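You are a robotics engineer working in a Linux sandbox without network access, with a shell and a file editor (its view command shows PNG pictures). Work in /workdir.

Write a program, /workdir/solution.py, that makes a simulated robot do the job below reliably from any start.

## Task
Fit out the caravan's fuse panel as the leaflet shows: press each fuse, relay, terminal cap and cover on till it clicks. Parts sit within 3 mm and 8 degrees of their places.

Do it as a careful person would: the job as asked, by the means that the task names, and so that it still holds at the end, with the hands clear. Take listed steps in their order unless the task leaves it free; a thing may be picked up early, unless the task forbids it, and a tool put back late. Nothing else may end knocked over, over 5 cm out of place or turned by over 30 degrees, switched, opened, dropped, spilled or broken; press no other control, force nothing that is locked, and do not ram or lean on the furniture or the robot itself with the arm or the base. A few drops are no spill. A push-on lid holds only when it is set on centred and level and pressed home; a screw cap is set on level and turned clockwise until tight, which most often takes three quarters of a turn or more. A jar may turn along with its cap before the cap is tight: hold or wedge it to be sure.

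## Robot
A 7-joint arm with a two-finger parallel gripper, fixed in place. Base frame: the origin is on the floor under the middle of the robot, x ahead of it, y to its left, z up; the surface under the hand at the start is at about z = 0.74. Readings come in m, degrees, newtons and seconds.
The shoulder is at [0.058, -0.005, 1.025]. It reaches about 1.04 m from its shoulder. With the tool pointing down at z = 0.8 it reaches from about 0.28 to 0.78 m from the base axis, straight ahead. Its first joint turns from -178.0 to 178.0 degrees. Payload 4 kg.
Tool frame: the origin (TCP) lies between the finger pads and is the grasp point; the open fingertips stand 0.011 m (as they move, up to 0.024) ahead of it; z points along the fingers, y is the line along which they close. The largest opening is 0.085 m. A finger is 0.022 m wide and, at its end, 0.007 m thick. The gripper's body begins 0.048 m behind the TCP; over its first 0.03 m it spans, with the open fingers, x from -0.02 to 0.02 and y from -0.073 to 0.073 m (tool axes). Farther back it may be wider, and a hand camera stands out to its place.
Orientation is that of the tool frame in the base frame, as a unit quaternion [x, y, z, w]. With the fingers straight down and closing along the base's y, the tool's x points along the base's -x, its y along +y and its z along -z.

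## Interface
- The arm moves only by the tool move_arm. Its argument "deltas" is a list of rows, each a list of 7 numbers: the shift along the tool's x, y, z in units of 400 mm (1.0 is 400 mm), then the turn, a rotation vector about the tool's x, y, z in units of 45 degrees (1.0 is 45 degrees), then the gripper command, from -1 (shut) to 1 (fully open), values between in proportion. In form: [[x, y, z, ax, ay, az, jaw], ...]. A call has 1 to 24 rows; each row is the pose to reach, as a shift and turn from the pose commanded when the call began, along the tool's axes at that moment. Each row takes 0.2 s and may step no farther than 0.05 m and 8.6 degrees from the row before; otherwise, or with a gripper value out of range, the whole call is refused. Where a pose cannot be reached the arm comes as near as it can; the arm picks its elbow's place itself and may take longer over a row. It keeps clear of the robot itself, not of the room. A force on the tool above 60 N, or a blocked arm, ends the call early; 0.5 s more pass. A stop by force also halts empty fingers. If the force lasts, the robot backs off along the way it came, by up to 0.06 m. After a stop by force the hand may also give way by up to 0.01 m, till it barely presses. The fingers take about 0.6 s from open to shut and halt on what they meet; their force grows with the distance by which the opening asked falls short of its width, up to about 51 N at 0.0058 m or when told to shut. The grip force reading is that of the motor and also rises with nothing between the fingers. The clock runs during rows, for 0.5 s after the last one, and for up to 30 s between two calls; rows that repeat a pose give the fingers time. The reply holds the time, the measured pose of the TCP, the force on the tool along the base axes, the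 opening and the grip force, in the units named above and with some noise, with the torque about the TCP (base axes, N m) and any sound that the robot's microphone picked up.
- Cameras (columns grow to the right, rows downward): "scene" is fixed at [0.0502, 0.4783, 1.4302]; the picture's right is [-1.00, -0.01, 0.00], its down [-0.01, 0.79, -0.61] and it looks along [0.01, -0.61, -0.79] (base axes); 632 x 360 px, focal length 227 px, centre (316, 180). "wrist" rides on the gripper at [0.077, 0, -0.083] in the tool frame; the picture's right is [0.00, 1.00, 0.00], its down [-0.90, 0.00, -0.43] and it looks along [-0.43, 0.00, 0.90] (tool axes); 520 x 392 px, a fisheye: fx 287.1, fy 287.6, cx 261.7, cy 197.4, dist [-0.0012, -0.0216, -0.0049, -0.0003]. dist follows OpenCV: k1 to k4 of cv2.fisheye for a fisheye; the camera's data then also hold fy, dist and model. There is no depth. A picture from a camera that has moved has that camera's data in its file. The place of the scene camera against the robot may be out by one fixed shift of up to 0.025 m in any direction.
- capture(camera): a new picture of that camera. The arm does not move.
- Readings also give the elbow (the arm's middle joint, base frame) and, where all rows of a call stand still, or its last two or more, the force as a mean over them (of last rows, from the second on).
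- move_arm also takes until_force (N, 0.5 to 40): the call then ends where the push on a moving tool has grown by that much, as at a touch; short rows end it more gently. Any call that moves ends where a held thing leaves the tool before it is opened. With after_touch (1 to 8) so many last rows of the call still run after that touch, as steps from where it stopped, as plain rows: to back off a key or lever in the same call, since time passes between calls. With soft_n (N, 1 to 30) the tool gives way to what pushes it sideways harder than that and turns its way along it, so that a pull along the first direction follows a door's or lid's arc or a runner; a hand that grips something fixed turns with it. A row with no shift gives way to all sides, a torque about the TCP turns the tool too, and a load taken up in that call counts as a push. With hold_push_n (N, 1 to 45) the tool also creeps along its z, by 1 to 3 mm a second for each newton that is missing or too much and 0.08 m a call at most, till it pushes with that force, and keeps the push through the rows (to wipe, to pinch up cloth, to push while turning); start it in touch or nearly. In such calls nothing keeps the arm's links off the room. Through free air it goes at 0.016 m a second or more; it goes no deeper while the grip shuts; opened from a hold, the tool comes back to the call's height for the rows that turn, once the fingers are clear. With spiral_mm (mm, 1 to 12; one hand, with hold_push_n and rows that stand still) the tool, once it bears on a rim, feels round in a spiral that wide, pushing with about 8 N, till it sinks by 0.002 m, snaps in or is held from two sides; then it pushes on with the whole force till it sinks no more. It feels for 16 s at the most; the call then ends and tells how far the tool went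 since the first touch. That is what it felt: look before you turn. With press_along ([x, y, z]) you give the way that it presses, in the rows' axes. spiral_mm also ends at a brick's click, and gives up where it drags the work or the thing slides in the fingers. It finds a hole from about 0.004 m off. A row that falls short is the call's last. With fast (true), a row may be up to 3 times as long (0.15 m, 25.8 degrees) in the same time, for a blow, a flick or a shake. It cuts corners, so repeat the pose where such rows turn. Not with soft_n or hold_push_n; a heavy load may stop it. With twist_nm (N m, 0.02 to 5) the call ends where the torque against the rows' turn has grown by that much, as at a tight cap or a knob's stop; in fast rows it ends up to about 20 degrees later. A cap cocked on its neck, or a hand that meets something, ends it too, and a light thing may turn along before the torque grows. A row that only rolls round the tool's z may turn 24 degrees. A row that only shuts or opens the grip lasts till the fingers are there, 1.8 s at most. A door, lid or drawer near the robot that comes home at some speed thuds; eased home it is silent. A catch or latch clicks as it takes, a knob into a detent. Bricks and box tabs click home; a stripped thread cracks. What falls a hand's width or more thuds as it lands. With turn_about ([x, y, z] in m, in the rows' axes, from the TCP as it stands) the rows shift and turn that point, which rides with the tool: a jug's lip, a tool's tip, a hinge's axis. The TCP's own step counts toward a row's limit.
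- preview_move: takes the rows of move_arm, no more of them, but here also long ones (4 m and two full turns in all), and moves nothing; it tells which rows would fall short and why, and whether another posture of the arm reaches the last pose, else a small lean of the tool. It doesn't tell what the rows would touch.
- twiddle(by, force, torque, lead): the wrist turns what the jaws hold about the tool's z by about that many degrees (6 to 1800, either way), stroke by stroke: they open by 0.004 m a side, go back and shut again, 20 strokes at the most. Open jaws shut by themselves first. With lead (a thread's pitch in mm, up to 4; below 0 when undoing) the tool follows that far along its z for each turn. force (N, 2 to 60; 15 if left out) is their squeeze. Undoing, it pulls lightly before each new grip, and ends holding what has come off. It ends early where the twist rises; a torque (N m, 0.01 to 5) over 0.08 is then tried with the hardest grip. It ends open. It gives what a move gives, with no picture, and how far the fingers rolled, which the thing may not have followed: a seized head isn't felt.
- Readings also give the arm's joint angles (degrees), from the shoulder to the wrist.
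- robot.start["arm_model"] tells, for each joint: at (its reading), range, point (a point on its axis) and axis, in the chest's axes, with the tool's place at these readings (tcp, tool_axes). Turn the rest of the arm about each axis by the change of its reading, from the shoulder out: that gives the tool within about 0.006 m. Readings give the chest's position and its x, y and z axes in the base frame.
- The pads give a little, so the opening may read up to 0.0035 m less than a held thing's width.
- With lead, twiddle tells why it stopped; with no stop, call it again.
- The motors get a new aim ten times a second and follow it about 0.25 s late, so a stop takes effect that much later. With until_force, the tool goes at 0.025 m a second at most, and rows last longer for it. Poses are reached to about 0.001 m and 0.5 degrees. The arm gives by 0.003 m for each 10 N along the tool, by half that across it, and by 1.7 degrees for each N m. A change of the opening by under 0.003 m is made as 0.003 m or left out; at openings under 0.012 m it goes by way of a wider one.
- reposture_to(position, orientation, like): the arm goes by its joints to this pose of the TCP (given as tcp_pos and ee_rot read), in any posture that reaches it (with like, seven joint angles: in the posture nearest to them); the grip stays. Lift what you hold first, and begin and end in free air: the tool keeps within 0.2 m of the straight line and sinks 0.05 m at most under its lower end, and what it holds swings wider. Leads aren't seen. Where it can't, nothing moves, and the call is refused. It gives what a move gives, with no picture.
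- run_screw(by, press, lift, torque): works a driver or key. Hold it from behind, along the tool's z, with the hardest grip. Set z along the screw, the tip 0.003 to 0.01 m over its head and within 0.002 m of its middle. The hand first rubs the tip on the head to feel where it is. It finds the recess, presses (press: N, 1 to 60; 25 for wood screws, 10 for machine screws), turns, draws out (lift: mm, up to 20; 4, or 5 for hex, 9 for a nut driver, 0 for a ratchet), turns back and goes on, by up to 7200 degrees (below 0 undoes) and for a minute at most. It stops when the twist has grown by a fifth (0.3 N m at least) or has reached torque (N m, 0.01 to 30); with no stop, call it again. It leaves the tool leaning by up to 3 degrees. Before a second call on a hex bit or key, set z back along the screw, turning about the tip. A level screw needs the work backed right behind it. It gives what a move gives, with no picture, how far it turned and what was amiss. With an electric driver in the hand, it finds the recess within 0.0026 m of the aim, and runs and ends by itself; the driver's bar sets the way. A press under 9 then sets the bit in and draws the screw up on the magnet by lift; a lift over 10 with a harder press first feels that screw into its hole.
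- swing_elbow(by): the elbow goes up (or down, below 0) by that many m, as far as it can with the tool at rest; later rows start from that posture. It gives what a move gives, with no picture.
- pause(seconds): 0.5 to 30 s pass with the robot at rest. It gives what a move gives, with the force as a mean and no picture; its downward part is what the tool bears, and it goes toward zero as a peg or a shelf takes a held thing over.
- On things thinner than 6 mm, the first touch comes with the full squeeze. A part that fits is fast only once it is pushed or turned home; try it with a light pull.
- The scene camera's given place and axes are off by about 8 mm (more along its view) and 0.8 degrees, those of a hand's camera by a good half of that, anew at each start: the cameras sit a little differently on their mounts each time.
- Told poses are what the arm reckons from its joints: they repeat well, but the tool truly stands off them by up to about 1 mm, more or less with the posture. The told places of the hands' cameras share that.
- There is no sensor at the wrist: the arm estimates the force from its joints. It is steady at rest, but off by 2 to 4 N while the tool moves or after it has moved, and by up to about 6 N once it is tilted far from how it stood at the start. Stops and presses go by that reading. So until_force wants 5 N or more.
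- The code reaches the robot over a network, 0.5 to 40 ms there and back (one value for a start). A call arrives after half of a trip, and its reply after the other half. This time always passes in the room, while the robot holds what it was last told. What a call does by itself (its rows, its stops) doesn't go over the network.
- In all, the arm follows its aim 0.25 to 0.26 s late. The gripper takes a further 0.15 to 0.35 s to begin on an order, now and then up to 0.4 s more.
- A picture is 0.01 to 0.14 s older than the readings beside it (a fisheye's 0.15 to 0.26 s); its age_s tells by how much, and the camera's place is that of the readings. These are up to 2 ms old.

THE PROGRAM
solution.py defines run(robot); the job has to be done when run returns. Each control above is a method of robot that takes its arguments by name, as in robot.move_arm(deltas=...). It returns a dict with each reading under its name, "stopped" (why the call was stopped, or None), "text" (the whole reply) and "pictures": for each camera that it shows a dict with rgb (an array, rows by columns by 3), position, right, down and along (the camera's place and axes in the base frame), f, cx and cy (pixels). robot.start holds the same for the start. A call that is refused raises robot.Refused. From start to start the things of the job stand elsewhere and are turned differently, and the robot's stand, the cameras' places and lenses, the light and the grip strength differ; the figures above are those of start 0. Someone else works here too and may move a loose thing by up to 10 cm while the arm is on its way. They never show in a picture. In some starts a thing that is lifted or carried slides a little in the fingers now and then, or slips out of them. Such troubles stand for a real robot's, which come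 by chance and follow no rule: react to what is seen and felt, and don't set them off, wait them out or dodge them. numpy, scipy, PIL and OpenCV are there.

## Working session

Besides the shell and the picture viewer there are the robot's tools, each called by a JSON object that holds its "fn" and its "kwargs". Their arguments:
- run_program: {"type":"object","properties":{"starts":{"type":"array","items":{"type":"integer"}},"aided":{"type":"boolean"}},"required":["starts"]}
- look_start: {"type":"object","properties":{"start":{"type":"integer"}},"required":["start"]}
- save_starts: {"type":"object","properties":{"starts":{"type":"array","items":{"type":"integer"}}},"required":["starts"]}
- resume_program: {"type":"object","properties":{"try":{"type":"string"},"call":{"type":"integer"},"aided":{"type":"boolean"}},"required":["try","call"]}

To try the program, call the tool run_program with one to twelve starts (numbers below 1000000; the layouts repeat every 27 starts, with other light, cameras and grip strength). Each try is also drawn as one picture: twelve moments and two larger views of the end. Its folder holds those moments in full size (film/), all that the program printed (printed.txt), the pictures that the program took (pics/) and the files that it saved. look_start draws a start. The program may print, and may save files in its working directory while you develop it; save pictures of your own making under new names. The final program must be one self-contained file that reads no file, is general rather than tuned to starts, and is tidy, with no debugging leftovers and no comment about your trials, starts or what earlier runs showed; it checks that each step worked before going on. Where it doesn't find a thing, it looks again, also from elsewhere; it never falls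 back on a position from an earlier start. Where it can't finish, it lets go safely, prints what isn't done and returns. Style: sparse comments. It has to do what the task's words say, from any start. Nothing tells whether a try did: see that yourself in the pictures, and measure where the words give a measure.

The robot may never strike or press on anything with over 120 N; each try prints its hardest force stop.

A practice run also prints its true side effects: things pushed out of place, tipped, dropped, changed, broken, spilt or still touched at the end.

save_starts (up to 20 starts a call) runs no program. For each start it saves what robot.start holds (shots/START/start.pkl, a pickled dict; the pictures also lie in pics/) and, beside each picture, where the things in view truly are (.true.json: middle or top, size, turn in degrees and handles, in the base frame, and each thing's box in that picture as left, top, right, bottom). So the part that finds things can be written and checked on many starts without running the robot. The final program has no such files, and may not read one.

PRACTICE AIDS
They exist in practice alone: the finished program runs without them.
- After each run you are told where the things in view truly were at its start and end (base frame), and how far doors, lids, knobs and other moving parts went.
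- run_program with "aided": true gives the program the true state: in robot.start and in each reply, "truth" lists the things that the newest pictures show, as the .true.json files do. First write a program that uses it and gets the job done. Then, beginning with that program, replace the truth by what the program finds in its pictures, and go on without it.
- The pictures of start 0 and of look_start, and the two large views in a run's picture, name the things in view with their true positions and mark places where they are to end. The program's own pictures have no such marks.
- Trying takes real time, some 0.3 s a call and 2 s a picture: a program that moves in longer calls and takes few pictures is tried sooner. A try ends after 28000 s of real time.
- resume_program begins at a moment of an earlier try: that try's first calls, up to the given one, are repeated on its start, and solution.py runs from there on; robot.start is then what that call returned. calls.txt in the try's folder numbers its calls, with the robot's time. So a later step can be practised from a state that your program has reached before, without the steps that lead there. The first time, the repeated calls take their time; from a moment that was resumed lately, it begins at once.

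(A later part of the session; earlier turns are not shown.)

```bash
cd /workdir && cat src/25_paint* src/30_panel* src/40_shapes*
```

```text
TABLE_RGB = np.array([150, 119, 96], np.float32)
HUES = {'red': (-2, 0.32), 'orange': (32, 0.36), 'yellow': (70, 0.38),
        'green': (138, 0.14), 'blue': (-116, 0.15), 'purple': (-65, 0.16)}


def ramp(values, zero, one):
    return np.clip((values - zero) / (one - zero), 0, 1)


def paint_maps(rgb):
    """For each paint, how surely each pixel has it. The picture is balanced so that the table has TABLE_RGB."""
    red, green, blue = cv2.split(cv2.GaussianBlur(rgb, (0, 0), 0.6))
    light = np.maximum(np.maximum(red, green), blue)
    a, b = (red - green) / (np.minimum(light, 150) + 30), (green - blue) / (np.minimum(light, 150) + 30)
    strengths = [a * np.cos(np.radians(hue)).item() + b * np.sin(np.radians(hue)).item() for hue, _ in HUES.values()]
    strongest = np.maximum.reduce(strengths)
    maps = {colour: ramp(strength, least - 0.07, least + 0.07) * (strength >= strongest)
            for (colour, (_, least)), strength in zip(HUES.items(), strengths)}
    plain = 1 - np.maximum.reduce(list(maps.values()))
    warmth = cv2.GaussianBlur((0.8 * (red - green) + 0.6 * (green - blue)) / (light + 30), (0, 0), 0.6)
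    neutral = plain * ramp(warmth, 0.185, 0.125)
    dark, bright = ramp(light + 300 * warmth, 135, 110), ramp(light - 600 * warmth, 125, 155)
    maps['black'] = np.minimum(dark, plain * ramp(warmth, 0.15, 0.09))
    maps['metal'] = neutral * (1 - dark) * ramp(light, 75, 105) * ramp(b, -0.1, -0.05) * ramp(a, -0.1, -0.05)
    maps['white'] = maps['metal'] * bright
    maps['clear'] = maps['metal']
    maps['table'] = (plain - neutral) * ramp(light, 225, 205) * ramp(np.abs(0.6 * a - 0.8 * b), 0.12, 0.07)
    return maps
# Panel axes: x along the fuse rows toward the relays, y toward the printed title, z up from the table.
PANEL_TOP, BLOCK_TOP, SOCKET_TOP, POST_TOP = 28.3, 35.5, 39.0, 47.0
FUSE_XS, ROW_YS, RELAY_YS = (-108, -82, -56, -30, -4), (30, -30), (44, 0, -44)
RELAY_X, POST_X = 52, 108
LABEL_RGB = {'red': (205, 50, 50), 'orange': (240, 125, 45), 'yellow': (240, 195, 45), 'green': (65, 150, 70),
             'blue': (55, 100, 185), 'purple': (130, 80, 170), 'black': (60, 60, 62)}
ROW_COLOURS = (('red', 'orange', 'blue', 'red', 'yellow'), ('blue', 'green', 'orange', 'yellow', 'red'))
RELAY_COLOURS, CAP_COLOURS = ('black', 'purple', 'black'), ('red', 'black')
PANEL_BODY = box(span(0, 268), span(0, 140), (0, PANEL_TOP))
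PANEL_TABS = [box(span(x, 16), span(0, 18), (0, 4)) for x in (-142, 142)]
PANEL_BLOCKS = ([box(span(-56, 130), span(y, 25), (PANEL_TOP, BLOCK_TOP)) for y in ROW_YS]
                + [box(span(RELAY_X, 17), span(y, 24), (PANEL_TOP, SOCKET_TOP)) for y in RELAY_YS])
PANEL_POSTS = [box(span(POST_X, 12), span(y, 12), (PANEL_TOP, POST_TOP)) for y in ROW_YS]


def rectangle(x, y, width, height, z):
    return np.array([[x + i * width / 2, y + j * height / 2, z] for i, j in ((-1, -1), (1, -1), (1, 1), (-1, 1))]) * MM


def circle(x, y, radius, z, n=24):
    return np.array([[x, y, z] + radius * bearing(a) for a in np.arange(n) * 360 / n]) * MM


PANEL_PRINT = ([(rectangle(x, y - 21, 22, 11, PANEL_TOP), colour)
                for y, row in zip(ROW_YS, ROW_COLOURS) for x, colour in zip(FUSE_XS, row)]
               + [(rectangle(RELAY_X + 20, y, 13, 28, PANEL_TOP), colour) for y, colour in zip(RELAY_YS, RELAY_COLOURS)]
               + [(circle(POST_X, y, 15, PANEL_TOP), colour) for y, colour in zip(ROW_YS, CAP_COLOURS)])


def outline_points(polygons, pitch=3 * MM):
    points, tangents = [], []
    for polygon in polygons:
        for a, b in zip(polygon, np.roll(polygon, -1, 0)):
            n = max(1, int(np.linalg.norm(b - a) / pitch))
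            points += [a + (b - a) * (k + 1) / (n + 1) for k in range(n)]
            tangents += [unit(b - a)] * n
    return np.array(points), np.array(tangents)


PRINT_POINTS, PRINT_TANGENTS = outline_points([polygon for polygon, _ in PANEL_PRINT])


def panel_template(yaw, pitch):
    """The panel from above on a table-coloured ground, and the mask of the panel with a rim."""
    size, fine = 2 * round(0.17 / pitch) + 1, 3
    image, mask = np.full((size * fine, size * fine, 3), (160, 115, 85), np.uint8), np.zeros((size, size), np.uint8)

    def pixels(polygon, scale):
        return np.round((((polygon @ turn(z=yaw).T)[:, :2] / pitch + size / 2) * scale - 0.5) * 16).astype(np.int32)

    cv2.fillConvexPoly(mask, pixels(rectangle(0, 0, 288, 160, 0), 1), 1, shift=4)
    cv2.fillConvexPoly(image, pixels(rectangle(0, 0, 268, 140, 0), fine), (225, 220, 215), shift=4)
    for polygon, colour in PANEL_PRINT + [(corners(b)[[0, 4, 6, 2]], 'black') for b in PANEL_BLOCKS]:
        cv2.fillConvexPoly(image, pixels(polygon, fine), LABEL_RGB[colour], shift=4)
    return cv2.resize(image, (size, size), interpolation=cv2.INTER_AREA).astype(np.float32), mask.astype(np.float32)


def match_template(view, middle, half, pitch, yaws, template, least_seen=0.45):
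    """Best correlation of a level template with the picture, over places and yaws: score, place and yaw."""
    points = grid(middle, half, pitch)
    pixels = view.project(points)
    seen = (sample(view.clear, pixels) > 0.99).astype(np.float32)
    blur = max(0.4, 0.4 * pitch * view.focal[0] / np.linalg.norm(view.eye - middle))
    image = sample(cv2.GaussianBlur(view.rgb, (0, 0), blur), pixels).min(-1) * seen
    best = -1.0, None, None

    def slide(a, b):
        return cv2.matchTemplate(a, b, cv2.TM_CCORR)

    for yaw in yaws:
        pattern, mask = template(yaw, pitch)
        pattern = pattern.min(-1) * mask
        n = np.maximum(slide(seen, mask), 1)
        sum_image, sum_pattern = slide(image, mask), slide(seen, pattern)
        spread = (np.maximum(slide(image * image, mask) - sum_image ** 2 / n, 50 * n)
                  * np.maximum(slide(seen, pattern * pattern) - sum_pattern ** 2 / n, 50 * n))
        share = n / mask.sum()
        score = (slide(image, pattern) - sum_image * sum_pattern / n) / np.sqrt(spread)
        score *= (share > least_seen) * (0.8 + 0.2 * share)
        row, column = np.unravel_index(score.argmax(), score.shape)
        if score[row, column] > best[0]:
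            best = score[row, column], points[row + len(mask) // 2, column + len(mask) // 2], yaw
    return best


def spot_panel(view, table, near=None):
    """The panel's pose as one picture shows it, or None."""
    z = table + PANEL_TOP * MM
    if near is None:
        middle = view.on_level(view.centre, z)
        score, place, yaw = match_template(view, middle, 0.65, 5 * MM, np.arange(0, 360, 6), panel_template)
        if score < 0.4:
            return None
    else:
        place, yaw = np.array([*near[:2, 3], z]), heading(near[:3, 0])
    score, place, yaw = match_template(view, place, 0.2, 1.5 * MM, yaw + np.arange(-4, 4.1), panel_template, 0.3)
    return frame([*place[:2], table], turn(z=yaw)) if score > 0.5 else None


def print_edges(view, panel, reach):
    """Model points on the outlines of the panel's labels, with the picture's edges that belong to them."""
    eye = apply(inverse(panel), view.eye)
    points = apply(panel, PRINT_POINTS)
    good = view.shows(points) & (angle_between(view.eye - points, UP) < 68)
    for b in PANEL_BLOCKS + PANEL_POSTS:
        good &= ~box_blocks(b, PRINT_POINTS, eye, -0.9 * MM)
    tangents = PRINT_TANGENTS[good] @ panel[:3, :3].T
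    pixels, normals, contrast = find_edges(view, points[good], tangents, reach, np.cross(UP, tangents))
    return PRINT_POINTS[good][contrast > 25], pixels[contrast > 25], normals[contrast > 25]


def refine_panel(view, panel, reaches=(4, 2, 1.5), slack=(2, 2, 2, 0.1, 0.1, 0.3)):
    """The label edges that one picture shows once the panel's pose is fitted to it; None if too few fit."""
    start, step = panel, np.zeros(6)
    for reach in reaches:
        edges = points, pixels, normals = print_edges(view, panel, reach)
        if len(points) < 40:
            return None

        def errors(step):
            return np.sum((view.project(apply(nudged(start, step), points)) - pixels) * normals, 1)

        step = least_squares(lambda s: np.r_[soften(errors(s), reach / 4), 0.5 * s / slack], step).x
        panel = nudged(start, step)
    return edges if np.mean(np.abs(errors(step)) < 0.8) > 0.7 else None


def calibrate(views, edges, panel, mount):
    """Fits the camera's seat on its mount and the panel's place to the label edges of several pictures."""
    def unpack(x):
        return x[:6], nudged(panel, [*x[6:8], 0, 0, 0, x[8]]), x[9], x[10:].reshape(-1, 6)

    def residuals(x):
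        seat, pose, spread, sway = unpack(x)
        errors = [np.sum((view.project(apply(nudged(pose, off), points), nudged(view.told, seat)) - pixels) * normals, 1)
                  for view, (points, pixels, normals), off in zip(views, edges, sway)]
        return np.r_[soften(np.concatenate(errors) - spread, 0.5) / 0.6,
                     (sway / [0.4, 0.4, 0.4, 0.04, 0.04, 0.04]).ravel(), seat / [6, 6, 6, 0.6, 0.6, 0.6]]

    fit = least_squares(residuals, np.r_[mount, np.zeros(4 + 6 * len(views))])
    log('    calibrated', np.round(fit.x[:10], 2), np.round(fit.x[10:].reshape(-1, 6)[:, :3], 1).tolist(), np.median(np.abs(fit.fun)))  # DBG
    return unpack(fit.x)[:2]
class Solid:
    """Convex pieces of one paint, kept as edges with the two faces that meet there."""

    def __init__(self, pieces):
        self.clouds, points, ends, planes = [], [], [], []
        for piece in pieces:
            hull, first = ConvexHull(piece), len(points)
            for face, (triangle, neighbours) in enumerate(zip(hull.simplices, hull.neighbors)):
                for k, other in enumerate(neighbours):
                    normal, other_normal = hull.equations[[face, other], :3]
                    if other > face and normal @ other_normal < 0.9999:
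                        a, b = piece[np.delete(triangle, k)]
                        a, b = (a, b) if np.cross(normal, other_normal) @ (b - a) < 0 else (b, a)
                        n = int(np.ceil(np.linalg.norm(b - a) / 0.036))
                        ends += [(len(points) + i, len(points) + i + 1) for i in range(n)]
                        planes += [hull.equations[[face, other]]] * n
                        points += list(np.linspace(a, b, n + 1))
            self.clouds.append(np.unique(np.round(points[first:], 7), axis=0))
        self.points, index = np.unique(np.round(points, 7), axis=0, return_inverse=True)
        self.ends, self.planes = index.ravel()[ends], np.array(planes)

    def outline(self, view, poses):
        """The silhouettes' edges in pixels, for many poses at once: whose they are, their starts and their steps."""
        eyes = np.einsum('hji,hj->hi', poses[:, :3, :3], view.eye - poses[:, :3, 3])
        facing = np.tensordot(eyes, self.planes[..., :3], (1, 2)) + self.planes[..., 3] > 0
        owner, edge = np.nonzero(facing[..., 0] != facing[..., 1])
        pixels = view.project(self.points @ poses[:, :3, :3].transpose(0, 2, 1) + poses[:, None, :3, 3])
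        forward = facing[owner, edge, 0].astype(int)
        start = pixels[owner, self.ends[edge, 1 - forward]]
        return owner, start, pixels[owner, self.ends[edge, forward]] - start

    def area(self, view, pose):
        _, start, step = self.outline(view, pose[None])
        return np.sum(start[:, 0] * step[:, 1] - start[:, 1] * step[:, 0]) / 2


class Shape:
    """A kind of thing. A part's origin is where it meets its seat, z is up when fitted, and it is gripped along y."""

    def __init__(self, name, body, blades=(), ups=((0, 0, 1),), lid=(), spin=180):
        self.name = name
        self.body, self.blades, self.lid = (Solid(pieces) if pieces else None for pieces in (body, blades, lid))
        self.clouds = self.body.clouds + (self.blades.clouds if blades else [])
        self.points = np.concatenate(self.clouds)
        self.core, self.bounds = extent(self.body.points), extent(self.points)
        self.middle = self.core.mean(0)
        self.radius = np.linalg.norm(self.points - self.middle, axis=1).max()
        self.ups, self.round = unit(ups), spin < 180
        self.spins = [frame(R=turn(z=angle)) for angle in range(0, 360, spin)]  # the turns that leave it as it is
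        self.pitch = 12 * MM if self.radius > 0.2 else min(self.radius / 7, 4 * MM)
        self.skin = np.concatenate([hull_skin(cloud, self.pitch) for cloud in self.clouds])

    def resting(self, up, yaw, spot):
        """The pose in which the thing rests on a level spot with its axis `up` upward."""
        R = turn(z=yaw) @ Rotation.align_vectors([UP], [up])[0].as_matrix()
        place = spot - R @ self.middle
        return frame([*place[:2], spot[2] - (self.points @ up).min()], R)

    def showing(self, poses):
        """The solids that show the paint for sure, with weights. Of a clear hood these are its level walls."""
        level = unit(poses[:, 2, :3]) ** 2
        return [(self.lid, level[:, 2]), (self.body, level[:, 1])] if self.lid else [(self.body, np.ones(len(poses)))]


def block(x, y, z):
    return corners(box(x, y, z))


FUSE = Shape('fuse', [np.r_[block(span(0, 5), span(0, 18.4), (0, 12)), block(span(0, 6), span(0, 19.1), (10, 12))]],
             [block(span(0, 0.7), span(y, 5.2), (-6.5, 0)) for y in (-4.65, 4.65)],
             ups=[(1, 0, 0.05), (0, 1, 0), (0, 0, -1)])
RELAY = Shape('relay', [block(span(0, 16), span(0, 23), (0, 25))],
              [block(span(x, 0.8), span(y, 6.3), (-10, 0)) for x in (-4, 4) for y in (-5, 5)],
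              ups=[(1, 0, 0), (0, 1, 0), (0, 0, -1), (0, 0, 1)])
CAP = Shape('terminal cap', [np.r_[circle(0, 0, 9.6, 0, 12), circle(0, 0, 9.6, 18, 12), circle(0, 0, 7.8, 21, 12)]],
            ups=[(0, 0, 1), (1, 0, 0), (0, 0, -1)], spin=20)
COVER = Shape('fuse cover', [block(span(0, 136), span(0, 31), (0, 25))], ups=[(0, 0, 1), (1, 0, 0), (0, 1, 0), (0, 0, -1)],
              lid=[block(span(0, 136), span(0, 31), (23, 25))])
FUSE_HOLDER = Shape('fuse holder', [block(span(0, 160), span(0, 40), (0, 12))])
RELAY_HOLDER = Shape('relay holder', [block(span(0, 132), span(0, 40), (0, 8))])
LEAFLET = Shape('leaflet', [np.r_[block(span(0, 420), (-96, 96), (0, 2)), block(span(0, 420), (44, 50), (263, 265))]])

NODES, WEIGHTS = np.polynomial.legendre.leggauss(5)


class Evidence:
    """What one picture says for and against a paint near some place, summed quickly over any silhouette."""

    def __init__(self, view, paint, unknown, around):
        self.view = view
        pixels = view.project(around)
        self.low = np.clip(pixels.min(0) - 12, 0, np.array(unknown.shape[::-1]) - 24).astype(int)
        high = np.maximum(pixels.max(0) + 12, self.low + 24).astype(int)
        window = np.s_[self.low[1]:high[1], self.low[0]:high[0]]
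        own, table = view.paints[paint][window], view.paints['table'][window]
        valid = view.clear[window] * ~unknown[window]
        votes = (own - table - 0.3 * np.maximum(1 - own - table, 0)) * valid
        self.flows = {'votes': self.flow(votes), 'area': self.flow(valid)}
        if paint == 'clear':
            hints = votes * np.where(votes > 0, 0.8, 0.1)  # an upright clear wall may show or not
            self.flows.update(hints=self.flow(hints), rest=self.flow(votes - hints))

    @staticmethod
    def flow(values):
        """A field whose outflow from any region is the sum of the values inside it."""
        size = [cv2.getOptimalDFTSize(n + 16) for n in values.shape]
        spectrum = np.fft.rfft2(values, size)
        ky, kx = 2j * np.pi * np.fft.fftfreq(size[0])[:, None], 2j * np.pi * np.fft.rfftfreq(size[1])
        potential = spectrum / (kx * kx + ky * ky + 1e-12)
        across = np.fft.irfft2(potential * kx, size) + spectrum[0, 0].real / np.prod(size) * np.arange(size[1])
        return np.dstack([across, np.fft.irfft2(potential * ky, size)]).astype(np.float32)

    def total(self, solid, poses, which='votes'):
        owner, start, step = solid.outline(self.view, poses)
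        size = np.array(self.flows[which].shape[1::-1]) - 9
        start, end = np.clip(start - self.low, 0, size), np.clip(start + step - self.low, 0, size)
        step = end - start
        flow = np.tensordot(WEIGHTS / 2, sample(self.flows[which], start + step * (NODES[:, None, None] + 1) / 2), 1)
        return np.bincount(owner, flow[:, 0] * step[:, 1] - flow[:, 1] * step[:, 0], len(poses))


def climb(score, starts, pivot, spread, rounds, tries, axes=np.eye(3)):
    """Random search that improves many poses at once. `spread` is in mm and degrees along the given axes."""
    random = np.random.default_rng(0)
    means, shapes = np.zeros((len(starts), 6)), np.tile(np.eye(6), (len(starts), 1, 1))
    pivots = starts[:, :3, :3] @ pivot + starts[:, :3, 3]

    def moved(steps):
        steps = steps * spread
        R = Rotation.from_rotvec(steps[..., 3:].reshape(-1, 3) @ axes.T, degrees=True).as_matrix()
        poses = np.repeat(starts[:, None], steps.shape[1], 1)
        poses[..., :3, :3] = R.reshape(*steps.shape[:2], 3, 3) @ poses[..., :3, :3]
        poses[..., :3, 3] = pivots[:, None] + steps[..., :3] @ axes.T * MM - poses[..., :3, :3] @ pivot
        return poses.reshape(-1, 4, 4)

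    for _ in range(rounds):
        noise = random.normal(size=(len(starts), tries // 2, 6))
        steps = means[:, None] + np.concatenate([noise, -noise], 1) @ np.linalg.cholesky(shapes).transpose(0, 2, 1)
        order = np.argsort(-score(moved(steps)).reshape(len(starts), -1), axis=1)[:, :tries // 5]
        best = np.take_along_axis(steps, order[..., None], 1) - means[:, None]
        means += best.mean(1)
        shapes = 0.3 * shapes + 0.7 * best.transpose(0, 2, 1) @ best / best.shape[1] + 1e-6 * np.eye(6)
    poses = moved(means[:, None])
    return poses, score(poses)
```

```bash
cd /workdir && cat src/50_scene*
```

```text
SHAPES_BY_PAINT = {'white': (FUSE_HOLDER, RELAY_HOLDER), 'clear': (COVER,), 'red': (FUSE, CAP), 'orange': (FUSE,),
                   'yellow': (FUSE,), 'green': (FUSE,), 'blue': (FUSE,), 'purple': (RELAY,), 'black': (RELAY, CAP)}


class Seat:
    """Where a part belongs. `mouth` is how high above it the part first meets its socket."""

    def __init__(self, shape, paint, x, y, z, mouth, name):
        self.shape, self.paint, self.mouth, self.name = shape, paint, mouth * MM, name
        self.place = np.array([x, y, z]) * MM


ROWS = list(zip(ROW_YS, ('back', 'front')))
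SEATS = ([Seat(FUSE, paint, x, y, BLOCK_TOP, 6.5, f'{paint} fuse in place {k + 1} of the {row} row')
          for (y, row), paints in zip(ROWS, ROW_COLOURS) for k, (x, paint) in enumerate(zip(FUSE_XS, paints))]
         + [Seat(RELAY, paint, RELAY_X, y, SOCKET_TOP, 10, f'{paint} relay in socket {k + 1}')
            for k, (y, paint) in enumerate(zip(RELAY_YS, RELAY_COLOURS))]
         + [Seat(CAP, paint, POST_X, y, PANEL_TOP, POST_TOP - PANEL_TOP, f'{paint} terminal cap')
            for y, paint in zip(ROW_YS, CAP_COLOURS)]
         + [Seat(COVER, 'clear', FUSE_XS[2], y, PANEL_TOP, BLOCK_TOP - PANEL_TOP, f'cover of the {row} row')
            for y, row in ROWS])


class Thing:
    def __init__(self, shape, paint, pose, score=0.0, quality=1.0, detail=0.0):
        self.shape, self.paint, self.pose = shape, paint, pose
        self.score, self.quality, self.detail = score, quality, detail
        self.fitted = False

    def __str__(self):
        return f'{self.paint} {self.shape.name}'

    def told(self): return f'{self} at {apply(self.pose, self.shape.bounds.mean(0)).round(4)} yaw {heading(-self.pose[:3, 2] if self.shape.blades else self.pose[:3, 0]):.1f} up {self.pose[2, :3].round(2)} q {self.quality:.2f} n {self.detail:.0f}'  # DBG
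    @property
    def middle(self):
        return apply(self.pose, self.shape.middle)

    @property
    def bottom(self):
        return apply(self.pose, self.shape.points)[:, 2].min()

    @property
    def height(self):
        return np.ptp(apply(self.pose, self.shape.points)[:, 2])

    def clouds(self, solid=None):
        return [apply(self.pose, cloud) for cloud in (solid or self.shape).clouds]

    def as_lump(self):
        """A round stand-in, which may be gripped from any side."""
        points = apply(self.pose, self.shape.points)
        (x, y), radius = cv2.minEnclosingCircle((points[:, :2] / MM).astype(np.float32))
        disc = np.r_[circle(0, 0, radius, 0, 12), circle(0, 0, radius, self.height / MM, 12)]
        return Thing(Shape('lump', [disc], spin=10), self.paint, frame([x * MM, y * MM, self.bottom]))


class Scene:
    """What is known of the table: the panel, the leaflet, the holders and the parts."""

    def __init__(self, panel, views):
        self.panel, self.table = panel, panel[2, 3]
        self.things = []
        points = grid(panel[:3, 3], 0.2, 0.005).reshape(-1, 3)
        points = points[box_distance(PANEL_BODY, apply(inverse(panel), points)) > 0.04]
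        colours = np.concatenate([sample(view.rgb, view.project(points[view.shows(points)])) for view in views])
        self.gains = TABLE_RGB / np.median(colours[colours[:, 0] > 1.2 * colours[:, 2]], axis=0)
        for view in views:
            self.paint(view)
        self.edge = self.find_table_edge(views)
        self.find_leaflet(views)

    def paint(self, view):
        view.paints = paint_maps(view.rgb * self.gains)

    def find_table_edge(self, views):
        points = grid(self.panel[:3, 3], 0.9, 0.01)
        shown = [view.shows(points) for view in views]
        wood = sum(seen * sample(view.paints['table'], view.project(points)) for view, seen in zip(views, shown))
        wood = cv2.morphologyEx((wood > 0.6 * sum(shown) + 0.1).astype(np.uint8), cv2.MORPH_OPEN, np.ones((5, 5)))
        labels = cv2.connectedComponents(wood)[1]
        return cv2.convexHull(points[labels == np.bincount(labels[wood > 0]).argmax()][:, :2].astype(np.float32))

    def inside(self, point):
        """How far a place lies inside the table's edge."""
        return cv2.pointPolygonTest(self.edge, (float(point[0]), float(point[1])), True)

    def over_panel(self, point):
        return box_distance(PANEL_BODY, apply(inverse(self.panel), [*point[:2], self.table + MM])) < 0

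    def find_leaflet(self, views):
        starts = np.array([self.panel @ frame([x, y, 0], turn(z=yaw))
                           for x in (-0.25, 0, 0.25) for y in (0.28, 0.4) for yaw in (-15, 15)])
        room = apply(self.panel, box_skin(box((-500, 500), (150, 550), (0, 270)), 0.05))
        views = sorted(views, key=lambda view: -view.shows(room).sum())[:4]
        evidence = [Evidence(view, 'white', self.unknown(view, 'white'), room) for view in views]

        def score(poses):
            return sum(each.total(LEAFLET.body, poses) for each in evidence)

        poses, scores = climb(score, starts, LEAFLET.middle, np.array([50, 30, 0, 0, 0, 8]), 4, 20)
        poses, scores = climb(score, poses[[scores.argmax()]], LEAFLET.middle, np.array([15, 15, 0, 0, 0, 3]), 10, 40)
        if scores[0] > 0:
            self.things.append(Thing(LEAFLET, 'white', poses[0]))

    def unknown(self, view, paint, but=None, on_panel=False):
        """The pixels that say nothing about a thing of this paint, since something known may account for them."""
        if paint in ('white', 'clear', 'metal') or not on_panel:
            boxes = [PANEL_BODY] + PANEL_TABS + PANEL_BLOCKS + PANEL_POSTS
        else:
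            boxes = PANEL_POSTS + (walls(PANEL_BODY) + PANEL_TABS + PANEL_BLOCKS) * (paint == 'black')
        clouds = [box_skin(b, 0.03) for b in boxes] + [shape for shape, colour in PANEL_PRINT if colour == paint]
        clouds = [apply(self.panel, cloud) for cloud in clouds]
        for thing in self.things:
            if thing is not but:
                grey = {thing.paint, paint} <= {'white', 'clear', 'metal', 'black'}
                if paint == 'black' and thing.shape in SHAPES_BY_PAINT['white']:
                    clouds += [apply(thing.pose, box_skin(b, 0.03)) for b in walls(thing.shape.core)]
                elif thing.paint == paint or thing.shape is LEAFLET or grey:
                    clouds += thing.clouds()
                elif paint == 'metal' and thing.shape.blades:
                    clouds += thing.clouds(thing.shape.blades)
        return view.covered(clouds, 2)

    def supports(self, view, pixel, height):
        """The spots on the table, the panel or a holder on which a thing seen at this pixel could lie."""
        tops = [(self.panel, b) for b in [PANEL_BODY] + PANEL_BLOCKS]
        tops += [(thing.pose, thing.shape.core) for thing in self.things if thing.paint == 'white' and thing.shape is not LEAFLET]
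        spots = []
        for pose, b in [(None, np.zeros((2, 3)))] + tops:
            spot = view.on_level(pixel, self.table + b[1, 2] + height) - height * UP
            if pose is None:
                if self.inside(spot) > 0.02 and not self.over_panel(spot):
                    spots.append(spot)
            elif box_distance(b, apply(inverse(pose), spot)) < 0.002:
                spots.append(spot)
        return spots

    def witnesses(self, views, shape, place):
        """The few pictures that show a place best."""
        probes = place + 0.5 * shape.radius * np.array([bearing(a) for a in range(0, 360, 45)] + [np.zeros(3)])
        worth = [view.shows(probes).mean() * max(unit(view.eye - place)[2] - 0.4, 0) / np.sum((view.eye - place) ** 2)
                 for view in views]
        return [views[i] for i in np.argsort(worth)[::-1][:3] if worth[i] > 0.1 * max(worth)]

    def judge(self, shape, paint, views, place, but=None):
        """Two functions of poses: the pictures' score for a thing there, and the Thing that one pose amounts to."""
        around = place + block(*[span(0, 2.2 * shape.radius / MM + 12)] * 2, (-15, 25))
        body = [Evidence(view, paint, self.unknown(view, paint, but, self.over_panel(place)), around) for view in views]
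        blades = [Evidence(view, 'metal', self.unknown(view, 'metal', but), around) for view in views if shape.blades]

        def shown(poses, which):
            return sum(weight * each.total(solid, poses, which) for solid, weight in shape.showing(poses) for each in body)

        def score(poses):
            if shape.lid:
                return shown(poses, 'rest') + sum(each.total(shape.body, poses, 'hints') for each in body)
            return shown(poses, 'votes') + 0.7 * sum(each.total(shape.blades, poses) for each in blades)

        def verdict(pose):
            both = np.array([pose, pose @ frame(-0.4 * shape.middle, 1.4 * np.eye(3))])
            rim_votes, rim = (np.diff(sum(each.total(shape.body, both, which) for each in body))[0] for which in ('votes', 'area'))
            votes, area = (shown(pose[None], which)[0] for which in ('votes', 'area'))
            whole = min(shape.body.area(view, pose) for view in views)
            judged = area > (0.35 if votes > 0 else 0.1) * whole
            quality = votes / area - 2 * max(rim_votes, 0) / max(rim, 1) if judged else np.nan
            return Thing(shape, paint, pose, score(pose[None])[0], quality, area)

        return score, verdict

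    def fit(self, shape, paint, views, spot, but=None):
        """The pose of a thing that lies near a spot, from the pictures that show it."""
        views = self.witnesses(views, shape, spot)
        if not views:
            return None
        score, verdict = self.judge(shape, paint, views, spot, but)
        starts = np.array([shape.resting(up, yaw, spot) for up in shape.ups
                           for yaw in range(0, 180 if up[2] ** 2 == 1 else 360, 30)])
        reach = 0.2 * shape.radius / MM + 1
        rough, scores = climb(score, starts, shape.middle, np.array([reach, reach, 0, 0, 0, 10]), 4, 20)
        usual = rough[:, 2, :3] @ shape.ups[0] > 0.9
        rough = rough[[*np.argsort(-scores + 1e9 * ~usual)[:3], *np.argsort(-scores + 1e9 * usual)[:2]]]
        poses, scores = climb(score, rough, shape.middle, np.array([reach / 3, reach / 3, 0, 0, 0, 4]), 9, 40)
        usual = poses[:, 2, :3] @ shape.ups[0] > 0.9
        thing = verdict(poses[np.argmax(scores + 0.05 * np.abs(scores) * usual)])
        if len(views) > 1 and thing.quality < 0.85 and paint != 'white':
            tilt = min(12, 0.25 / shape.radius)
            poses, scores = climb(score, rough, shape.middle, np.array([2, 2, 3, tilt, tilt, tilt]), 14, 60)
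            leaning = verdict(poses[scores.argmax()])
            if leaning.score > thing.score + 0.08 * thing.detail and -0.005 < leaning.bottom - spot[2] < 0.016:
                return leaning
        return thing

    def refit(self, thing, views):
        """The thing as new pictures show it near its known place; its quality is NaN where they can't show it."""
        score, verdict = self.judge(thing.shape, thing.paint, views, np.array([*thing.middle[:2], thing.bottom]), thing)
        spread = np.array([1.5, 1.5, 0, 0, 0, min(4, 0.07 / thing.shape.radius)])
        seen = verdict(climb(score, thing.pose[None], thing.shape.middle, spread, 9, 40)[0][0])
        if np.isnan(seen.quality):
            seen.pose = thing.pose
        return seen

    def loose(self, shape=None, paint=None):
        return [thing for thing in self.things if thing.paint != 'white' and not thing.fitted
                and shape in (None, thing.shape) and paint in (None, thing.paint)]

    def wanted(self, shape, paint):
        """How many parts of a kind are still to be fitted."""
        fitted = [thing for thing in self.things if thing.fitted]
        return np.subtract(*(sum((each.shape, each.paint) == (shape, paint) for each in some) for some in (SEATS, fitted)))

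    def update(self, views, spot, radius):
        """Takes the things around a spot anew from the pictures."""
        for thing in list(self.things):
            if np.linalg.norm((thing.middle - spot)[:2]) < radius and not thing.fitted and thing.shape is not LEAFLET:
                if thing.paint == 'white':
                    gone = self.refit(thing, views).quality < 0.3
                elif thing.paint == 'clear':
                    gone = not np.isnan(self.refit(thing, views).quality)  # on end or on the panel it doesn't show
                else:
                    gone = any(view.shows(thing.middle) for view in views)
                if gone:
                    self.things.remove(thing)
        self.detect(views, spot, radius + 0.025)

    def add(self, new):
        self.things = [thing for thing in self.things if thing.fitted or thing.paint != new.paint
                       or np.linalg.norm(thing.middle - new.middle) > 0.5 * new.shape.radius] + [new]

    def blobs(self, views, paint, least):
        """Patches of a paint that nothing known accounts for, the largest first: each as a picture, pixel and place."""
        found = []
        for view in views:
            mask = (view.paints[paint] * view.clear > 0.5) & ~self.unknown(view, paint, on_panel=True)
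            mask = cv2.morphologyEx(mask.astype(np.uint8), cv2.MORPH_OPEN, np.ones((3, 3)))
            _, _, stats, pixels = cv2.connectedComponentsWithStats(mask)
            for count, pixel in zip(stats[1:, 4], pixels[1:]):
                place = view.on_level(pixel, self.table + 0.01)
                distance = np.linalg.norm(place - view.eye)
                if least < count * (distance / view.focal[0]) ** 2 < 60 * least and distance < 0.7:
                    found.append((count, view, pixel, place))
        return [blob[1:] for blob in sorted(found, key=lambda blob: -blob[0])]

    def detect(self, views, around=np.zeros(3), radius=np.inf):
        """Adds the things that the pictures show and that aren't known yet."""
        for paint, shapes in SHAPES_BY_PAINT.items():
            shapes, tried = [shape for shape in shapes if paint == 'white' or self.wanted(shape, paint)], []
            for _ in range(2 if shapes else 0):  # things of one paint that touch come apart in the second round
                least = 0.25 * min(np.prod(np.sort(np.ptp(shape.core, axis=0))[::2]) for shape in shapes)
                for view, pixel, place in self.blobs(views, paint, least):
                    if (np.linalg.norm((place - around)[:2]) > radius or sum(np.linalg.norm(place - old) < 0.01 for old in tried) > 1
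                            or self.unknown(view, paint, on_panel=True)[round(pixel[1]), round(pixel[0])]):
                        continue
                    tried.append(place)
                    spots = self.supports(view, pixel, 0.5 * np.ptp(shapes[0].core, axis=0).min())
                    found = [self.fit(shape, paint, views, spot) for shape in shapes for spot in spots]
                    found = [thing for thing in found if thing and thing.quality > 0.45 and thing.detail > 80]
                    if found:
                        self.add(max(found, key=lambda thing: thing.score))
                        log('   seen', self.things[-1].told())  # DBG
                    elif spots: log('    rejected', paint, spots[0])  # DBG
```

```bash
cd /workdir && cat src/60_planning*
```

```text
PANEL_SKIN = np.concatenate([box_skin(b, 4 * MM) for b in [PANEL_BODY] + PANEL_TABS + PANEL_BLOCKS + PANEL_POSTS])
TALL = 0.05
LEANS = (0, 12, -12, 24, -25, 36, 48, 57, 65)
# How far above a part's origin the fingers stay as it goes in. A fuse is too low to be seated in the grip.
FINGER_ROOM = {FUSE: -2.2 * MM, RELAY: 2.5 * MM, CAP: 7 * MM, COVER: 9 * MM}


def boxes_distance(boxes, points):
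    d = np.abs(points[:, None] - boxes.mean(1)) - (boxes[:, 1] - boxes[:, 0]) / 2
    return (np.linalg.norm(np.maximum(d, 0), axis=-1) + np.minimum(d.max(-1), 0)).min(1)


class Hand:
    """The room that the hand takes, with the fingers anywhere between two openings, and with its load."""

    def __init__(self, opening, closing_to=None, load=None):
        fingers = finger_boxes(opening)
        if closing_to is not None:
            fingers = [extent(np.r_[a, b]) for a, b in zip(fingers, finger_boxes(closing_to))]
        self.boxes = np.array(fingers + HAND_BOXES + ([] if load is None else [extent(load)]))
        self.trunk = self.boxes[self.boxes[:, 1, 2] < -0.015]
        self.corners, self.trunk_corners = (np.concatenate([corners(b) for b in some]) for some in (self.boxes, self.trunk))
        self.reach = extent(self.corners) + [[-0.025], [0.025]]

    def lowest(self, T):
        return apply(T, self.corners)[:, 2].min()


class Room:
    """What the hand must keep clear of, as points on the things' surfaces."""

    def __init__(self, scene, but=None, floor=0.0):
        self.table = scene.table
        things = [thing for thing in scene.things if thing is not but]
        clouds = [apply(scene.panel, PANEL_SKIN)] + [apply(thing.pose, thing.shape.skin) for thing in things]
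        margins = np.repeat([0] + [0.007 * (thing.shape is LEAFLET) for thing in things], [len(cloud) for cloud in clouds])
        points = np.concatenate(clouds)
        above = points[:, 2] > max(floor, self.table) + 1.5 * MM
        self.points, self.margins = points[above], margins[above]

    def clearance(self, hand, T):
        local = apply(inverse(T), self.points)
        near = np.all((local > hand.reach[0]) & (local < hand.reach[1]), axis=1)
        over_table = apply(T, hand.trunk_corners)[:, 2].min() - self.table
        distances = boxes_distance(hand.boxes, local[near]) - self.margins[near]
        return distances.min(initial=min(3 * over_table - 5 * MM, 0.025))

    def distance(self, shape, pose):
        return box_distance(shape.bounds, apply(inverse(pose), self.points)).min()


class Grasp:
    """A way to take a part: the tool's pose, and the part's pose in the tool once the fingers have squared it."""

    def __init__(self, shape, pose, axis, tool, feel, margin=5 * MM):
        self.shape, self.pose, self.axis, self.tool, self.feel = shape, pose, axis, tool, feel
        self.width = np.ptp(shape.bounds[:, axis])
        self.least_width = 3 * MM if shape.name == 'lump' else self.width - 2.5 * MM
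        self.opening = self.width + 2 * margin
        self.close_at(tool)

    def close_at(self, tool):
        held, middle = inverse(tool) @ self.pose, self.shape.bounds.mean(0)
        across = held[:3, self.axis] * np.sign(held[1, self.axis])
        R = turn(*np.degrees(np.cross(across, [0, 1, 0]))) @ held[:3, :3]
        self.held = frame(apply(held, middle) * [1, 0, 1] - R @ middle, R)
        self.load = apply(self.held, self.shape.points)

    def turn_over(self):
        """Takes the held part to be the other way up."""
        self.held = self.held @ frame(2 * self.shape.middle, turn(x=180))


def hand_turns(part, up, for_seat):
    """Tool axes that close across a part and could then hold it with its axis `up` upward."""
    for spin, axis in itertools.product(part.shape.spins, range(part.shape.round, 3)):
        pose = part.pose @ spin
        if np.ptp(part.shape.bounds[:, axis]) > 0.06 or abs(up[axis]) > 0.1:
            continue
        for across in (pose[:3, axis], -pose[:3, axis])[:1 if part.shape.round and axis == 1 else 2]:
            slope = round(np.degrees(np.arcsin(np.clip(across[2], -1, 1))))
            for rise, lean in itertools.product({slope} if for_seat else {slope, 0, 10, -10, 20, -20}, LEANS):
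                if abs(rise) > 35 or abs(rise - slope) > 21:
                    continue
                R = turn(z=heading(across) + 90) @ turn(x=-rise) @ turn(y=-lean) @ DOWNWARD
                upward = R.T @ pose[:3, :3] @ up
                lean_after = np.degrees(np.arctan2(upward[0], -upward[2]))
                if -29 < lean_after < (29 if for_seat else 65.5):
                    cost = abs(rise - slope) / 8 + abs(rise) / 20 + (abs(lean) + abs(lean_after)) / 50 + 2.5 * (axis == 2)
                    yield R, pose, axis, cost


def grasp_options(part, up, for_seat, arm=None):
    """Grasps that would hold the part, whatever stands around: each as a cost and the arguments of a Grasp."""
    shape, options = part.shape, []
    along, heights = (a.ravel() * MM for a in np.meshgrid(np.arange(-18, 19, 1 if for_seat else 3), (0, 3, 6, 9, 12)))
    floor = FINGER_ROOM[shape] if for_seat else (shape.points @ up).min() - 3.5 * MM
    waist = part.height / 2 - 0.016 if part.height > TALL else 0
    for R, pose, axis, cost in hand_turns(part, up, for_seat):
        low, high = shape.bounds[:, axis]
        tip, reach = fingertip(high - low), (high - low) / 2 + 0.009
        ends = np.array([[x, y, tip] for x in (-PAD_HALF_WIDTH, PAD_HALF_WIDTH) for y in (-reach, reach)]) @ R.T
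        middle = apply(pose, shape.bounds.mean(0))
        if arm and arm.ease(frame(middle - (tip + 0.004) * R[:, 2] - 0.015 * bearing(heading(middle)), R)) < -8:
            continue
        places = middle - tip * R[:, 2] + along[:, None] * unit(np.cross(UP, R[:, 1]))
        places[:, 2] = part.bottom + waist + heights - ends[:, 2].min()
        places += R[:, 1] * [1, 1, 0] * ((middle - places) @ R[:, 1])[:, None]
        hold, offside = 1.0, 0.0
        for end in (low, high):
            face = (apply(pose, shape.skin[np.abs(shape.skin[:, axis] - end) < 0.6 * shape.pitch]) - places[:, None]) @ R
            inside = (np.abs(face[..., 0]) < PAD_HALF_WIDTH) & (face[..., 2] < tip) & (face[..., 2] > tip - 0.036)
            hold = np.minimum(hold, inside.sum(1) / min(face.shape[1], 280 * MM ** 2 / shape.pitch ** 2))
            offside += np.abs(face[..., 0].mean(1)) / 2
        level_after = ((places[:, None] + ends - pose[:3, 3]) @ pose[:3, :3] @ up).min(1)
        good = (hold > (0.3 if for_seat else 0.45)) & (level_after >= floor)
        costs = cost + 6 * (1 - hold) + offside / (8 * MM) + np.abs(heights - 3 * MM) / (30 * MM)
        options += [(costs[i], (shape, pose, axis, frame(places[i], R), waist + heights[i] == 0)) for i in np.nonzero(good)[0]]
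    return sorted(options, key=lambda option: option[0])


class Planner:
    def __init__(self, arm, scene):
        self.arm, self.scene = arm, scene
        self.failed = []

    def grasps(self, part, up, but, for_seat=False):
        """The grasps that the arm can make on a part where it lies, the best first."""
        room, options, hands = Room(self.scene, but, part.bottom), grasp_options(part, up, for_seat, self.arm), {}
        queue = sorted((cost + extra, k, margin, False) for k, (cost, _) in enumerate(options)
                       for margin, extra in ((5 * MM, 0), (2.5 * MM, 1.2)))
        while queue:
            cost, k, margin, checked = heapq.heappop(queue)
            grasp = Grasp(*options[k][1], margin)
            if checked:
                grasp.cost = cost  # DBG
                yield grasp
                continue
            ease = min(self.arm.ease(grasp.tool), self.arm.ease(shifted(grasp.tool, 0.05 * UP)))
            if ease < 0 or (for_seat and not self.handy(grasp.tool)):
                continue
            if grasp.opening not in hands:
                hands[grasp.opening] = Hand(grasp.opening, grasp.width)
            hand = hands[grasp.opening]
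            clearance = room.clearance(hand, grasp.tool)
            if clearance > 0.8 * MM and boxes_distance(hand.trunk, apply(grasp.held, part.shape.skin)).min() > 3 * MM:
                repeats = sum(np.linalg.norm(T[:3, 3] - grasp.tool[:3, 3]) < 0.012
                              and np.sum(T[:3, :3] * grasp.tool[:3, :3]) > 2.9 for T in self.failed)
                cost += 0.7 * max(6 - clearance / MM, 0) + max(15 - ease, 0) / 10 + 2 * repeats
                heapq.heappush(queue, (cost + abs(self.arm.roll(grasp.tool) + 60) / 200, k, margin, True))

    def handy(self, tool):
        """Whether a part taken so can be turned upright without a wide swing of the arm."""
        distance = np.linalg.norm((tool[:3, 3] - self.arm.shoulder)[:2])
        return angle_between(tool[:3, 2], -UP) < 40 or (68 < abs(self.arm.roll(tool)) < 130 and 0.27 < distance < 0.58)

    def seated_tool(self, grasp, seat):
        """The tool's pose with the held part on its seat, or None if the hand has no room there."""
        room, hand, found = Room(self.scene), Hand(grasp.width + 8 * MM), []
        for spin in seat.shape.spins:
            tool = self.scene.panel @ frame(seat.place) @ spin @ inverse(grasp.held)
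            ease = self.arm.ease(tool)
            clearance = room.clearance(hand, shifted(tool, 6 * MM * UP)) if ease > 0 else 0
            if clearance > 1.5 * MM:
                twist = wrap(swing_and_twist(tool[:3, :3])[1] - heading(self.scene.panel[:3, 0]))
                found.append((max(3 - clearance / MM, 0) + max(10 - ease, 0) / 10 + abs(twist) / 180, tool))
        return min(found, key=lambda each: each[0])[1] if found else None

    def direct_grasp(self, part, seat):
        """A grasp with which the part goes straight to its seat, or None."""
        squarely = max(np.max(part.shape.ups @ (part.pose @ spin)[2, :3]) for spin in part.shape.spins) > 0.995
        if not squarely or abs(part.bottom - self.scene.table) > 1.5 * MM or part.height > TALL:
            return None
        for grasp in itertools.islice(self.grasps(part, UP, part, True), 8):
            if self.seated_tool(grasp, seat) is not None:
                return grasp

    def placings(self, model, tool, hand, seat, but):
        """Shifts and turns that bring a model part to a free place, where the hand has room in the given pose."""
        room, base = Room(self.scene, but), self.arm.shoulder * [1, 1, 0]
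        goal = apply(self.scene.panel, seat.place)
        spots = [(base + r * bearing(azimuth), azimuth) for r in np.arange(0.31, 0.55, 0.025)
                 for azimuth in heading(goal - base) + np.arange(-70, 71, 5)]
        places = [(np.linalg.norm((spot - goal)[:2]) + 0.01 * k, spot, azimuth + roll) for spot, azimuth in spots
                  for k, roll in enumerate((-90, -103, -78, -116, 0)) if self.scene.inside(spot) > 0.08]
        places += [(cost + 0.1, spot, twist + 180) for cost, spot, twist in places]
        for _, spot, twist in sorted(places, key=lambda place: place[0]):
            placing = frame(spot, turn(z=twist - swing_and_twist(tool[:3, :3])[1]))
            if (room.distance(model.shape, placing @ model.pose) > 0.03 and self.handy(placing @ tool)
                    and self.arm.ease(placing @ tool) > 8 and room.clearance(hand, placing @ tool) > 9 * MM):
                yield placing

    def next_grasp(self, model, seat):
        """The grasp that is to follow on a stage: one for the seat, or else one that turns the part the usual way up."""
        for _, arguments in grasp_options(model, UP, True)[:40] if model.height < TALL else ():
            if self.seated_tool(Grasp(*arguments), seat) is not None:
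                return Grasp(*arguments)
        turning = [Grasp(*arguments) for _, arguments in grasp_options(model, model.shape.ups[0], False)[:40]]
        return min(turning, key=lambda grasp: grasp.tool[2, 2], default=None)

    def staging(self, grasps, shape, up, seat, but=None, ready=True):
        """The first of the grasps that can set the part down with its axis `up` upward, with the part's and the
        tool's pose there. If `ready`, the part can then be taken in the way that its seat needs."""
        model = Thing(shape, seat.paint, shape.resting(up, 0, self.scene.table * UP))
        room = Room(self.scene, but)
        if ready:
            second = self.next_grasp(model, seat)
            if second is None:
                return None
            placings = self.placings(model, second.tool, Hand(second.opening, second.width), seat, but)
        for grasp in grasps:
            hand, tool = Hand(grasp.opening, grasp.width), model.pose @ inverse(grasp.held)
            short = self.scene.table - hand.lowest(tool)
            if short > 4 * MM:
                continue
            tool = shifted(tool, max(short, 0) * UP)
            placings, again = itertools.tee(placings if ready else self.placings(model, tool, hand, seat, but))
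            for placing in itertools.islice(again, 100):
                if self.arm.ease(placing @ tool) > 5 and room.clearance(hand, placing @ tool) > 6 * MM:
                    return grasp, placing @ model.pose, placing @ tool
        return None

    def plan(self, part, seat):
        """A grasp, with the part's and the tool's pose on a stage if it has to be taken anew; None if there is none."""
        grasp = self.direct_grasp(part, seat)
        if grasp:
            return grasp, None, None
        ways = [(part, up, ready) for up in part.shape.ups for ready in (True, False)] + [(part.as_lump(), UP, False)]
        for model, up, ready in ways:
            found = self.staging(itertools.islice(self.grasps(model, up, part), 12), model.shape, up, seat, part, ready)
            if found:
                return found
        return None

    def viewpoints(self, spot, least_height):
        """Two poses from which the camera looks down on a spot."""
        room, hand, azimuth = Room(self.scene), Hand(FULL_OPENING), heading(spot - self.arm.shoulder)
        for height, roll, lean in itertools.product(least_height + np.arange(5) * 0.03, (0, -80, 80), (20, 10, 0, -12, 32, 45)):
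            R = hand_axes(azimuth + roll, lean, azimuth)
            eye = spot - height * unit(R @ CAMERA_AXIS - 2 * UP)
            poses = [frame(eye + side * bearing(azimuth + 90) - R @ CAMERA_PLACE, R) for side in (-0.035, 0.035)]
            if all(self.arm.ease(T) > 3 and room.clearance(hand, T) > 0.015 and hand.lowest(T) > self.scene.table + 0.035
                   for T in poses):
                return sorted(poses, key=lambda T: np.linalg.norm(T[:3, 3] - self.arm.pose[:3, 3]))
        raise Trouble('a place cannot be looked at from close by')

    def route(self, target, opening, load=None):
        """A way to a pose over whatever stands between: the raised start, the points passed, the raised target.
        A load is carried low and round the panel."""
        start, room, hand = self.arm.aim, Room(self.scene), Hand(opening, self.arm.opening, load)
        ring = apply(self.scene.panel, rectangle(0, 0, 380, 250, 0))
        inward = [T[:3, 3] - 0.08 * bearing(heading(T[:3, 3] - self.arm.shoulder)) for T in (start, target)]
        detours = ([[]] + [[point] for point in (*ring, *inward)]
                   + [[ring[k], ring[(k + way) % 4]] for k in range(4) for way in (1, -1)])
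        options = []
        for via in detours:
            line = np.array([start[:3, 3], *via, target[:3, 3]]) * [1, 1, 0]
            middles = np.linspace(line[:-1], line[1:], 40)
            over = box_distance(PANEL_BODY, apply(inverse(self.scene.panel), middles) * [1, 1, 0]) < 0.025
            length = np.linalg.norm(np.diff(line, axis=0), axis=1) @ (1 + 3 * (load is not None) * over.mean(0))
            options += [(length + 2 * lift, via, lift) for lift in (0.03, 0.045, 0.062, 0.08, 0.11, 0.16, 0.22)]
        for margin, least_ease in ((0.011, -3), (0.004, min(-15, self.arm.ease(start) - 1))):
            for _, via, lift in sorted(options, key=lambda option: option[0]):
                rises = [max(self.scene.table + lift - hand.lowest(T), 0) for T in (start, target)]
                levels = np.linspace(start[2, 3] + rises[0], target[2, 3] + rises[1], len(via) + 2)[1:-1]
                via = [[*point[:2], z] for point, z in zip(via, levels)]
                A, B = self.arm.above(start, rises[0]), self.arm.above(target, rises[1])
                if all(self.arm.ease(T) > least_ease and room.clearance(hand, T) > margin
                       and hand.lowest(T) > self.scene.table + margin for T in [A] + self.arm.between(A, B, 0.02, via)):
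                    return A, via, B
        raise Trouble('there is no free way')
```

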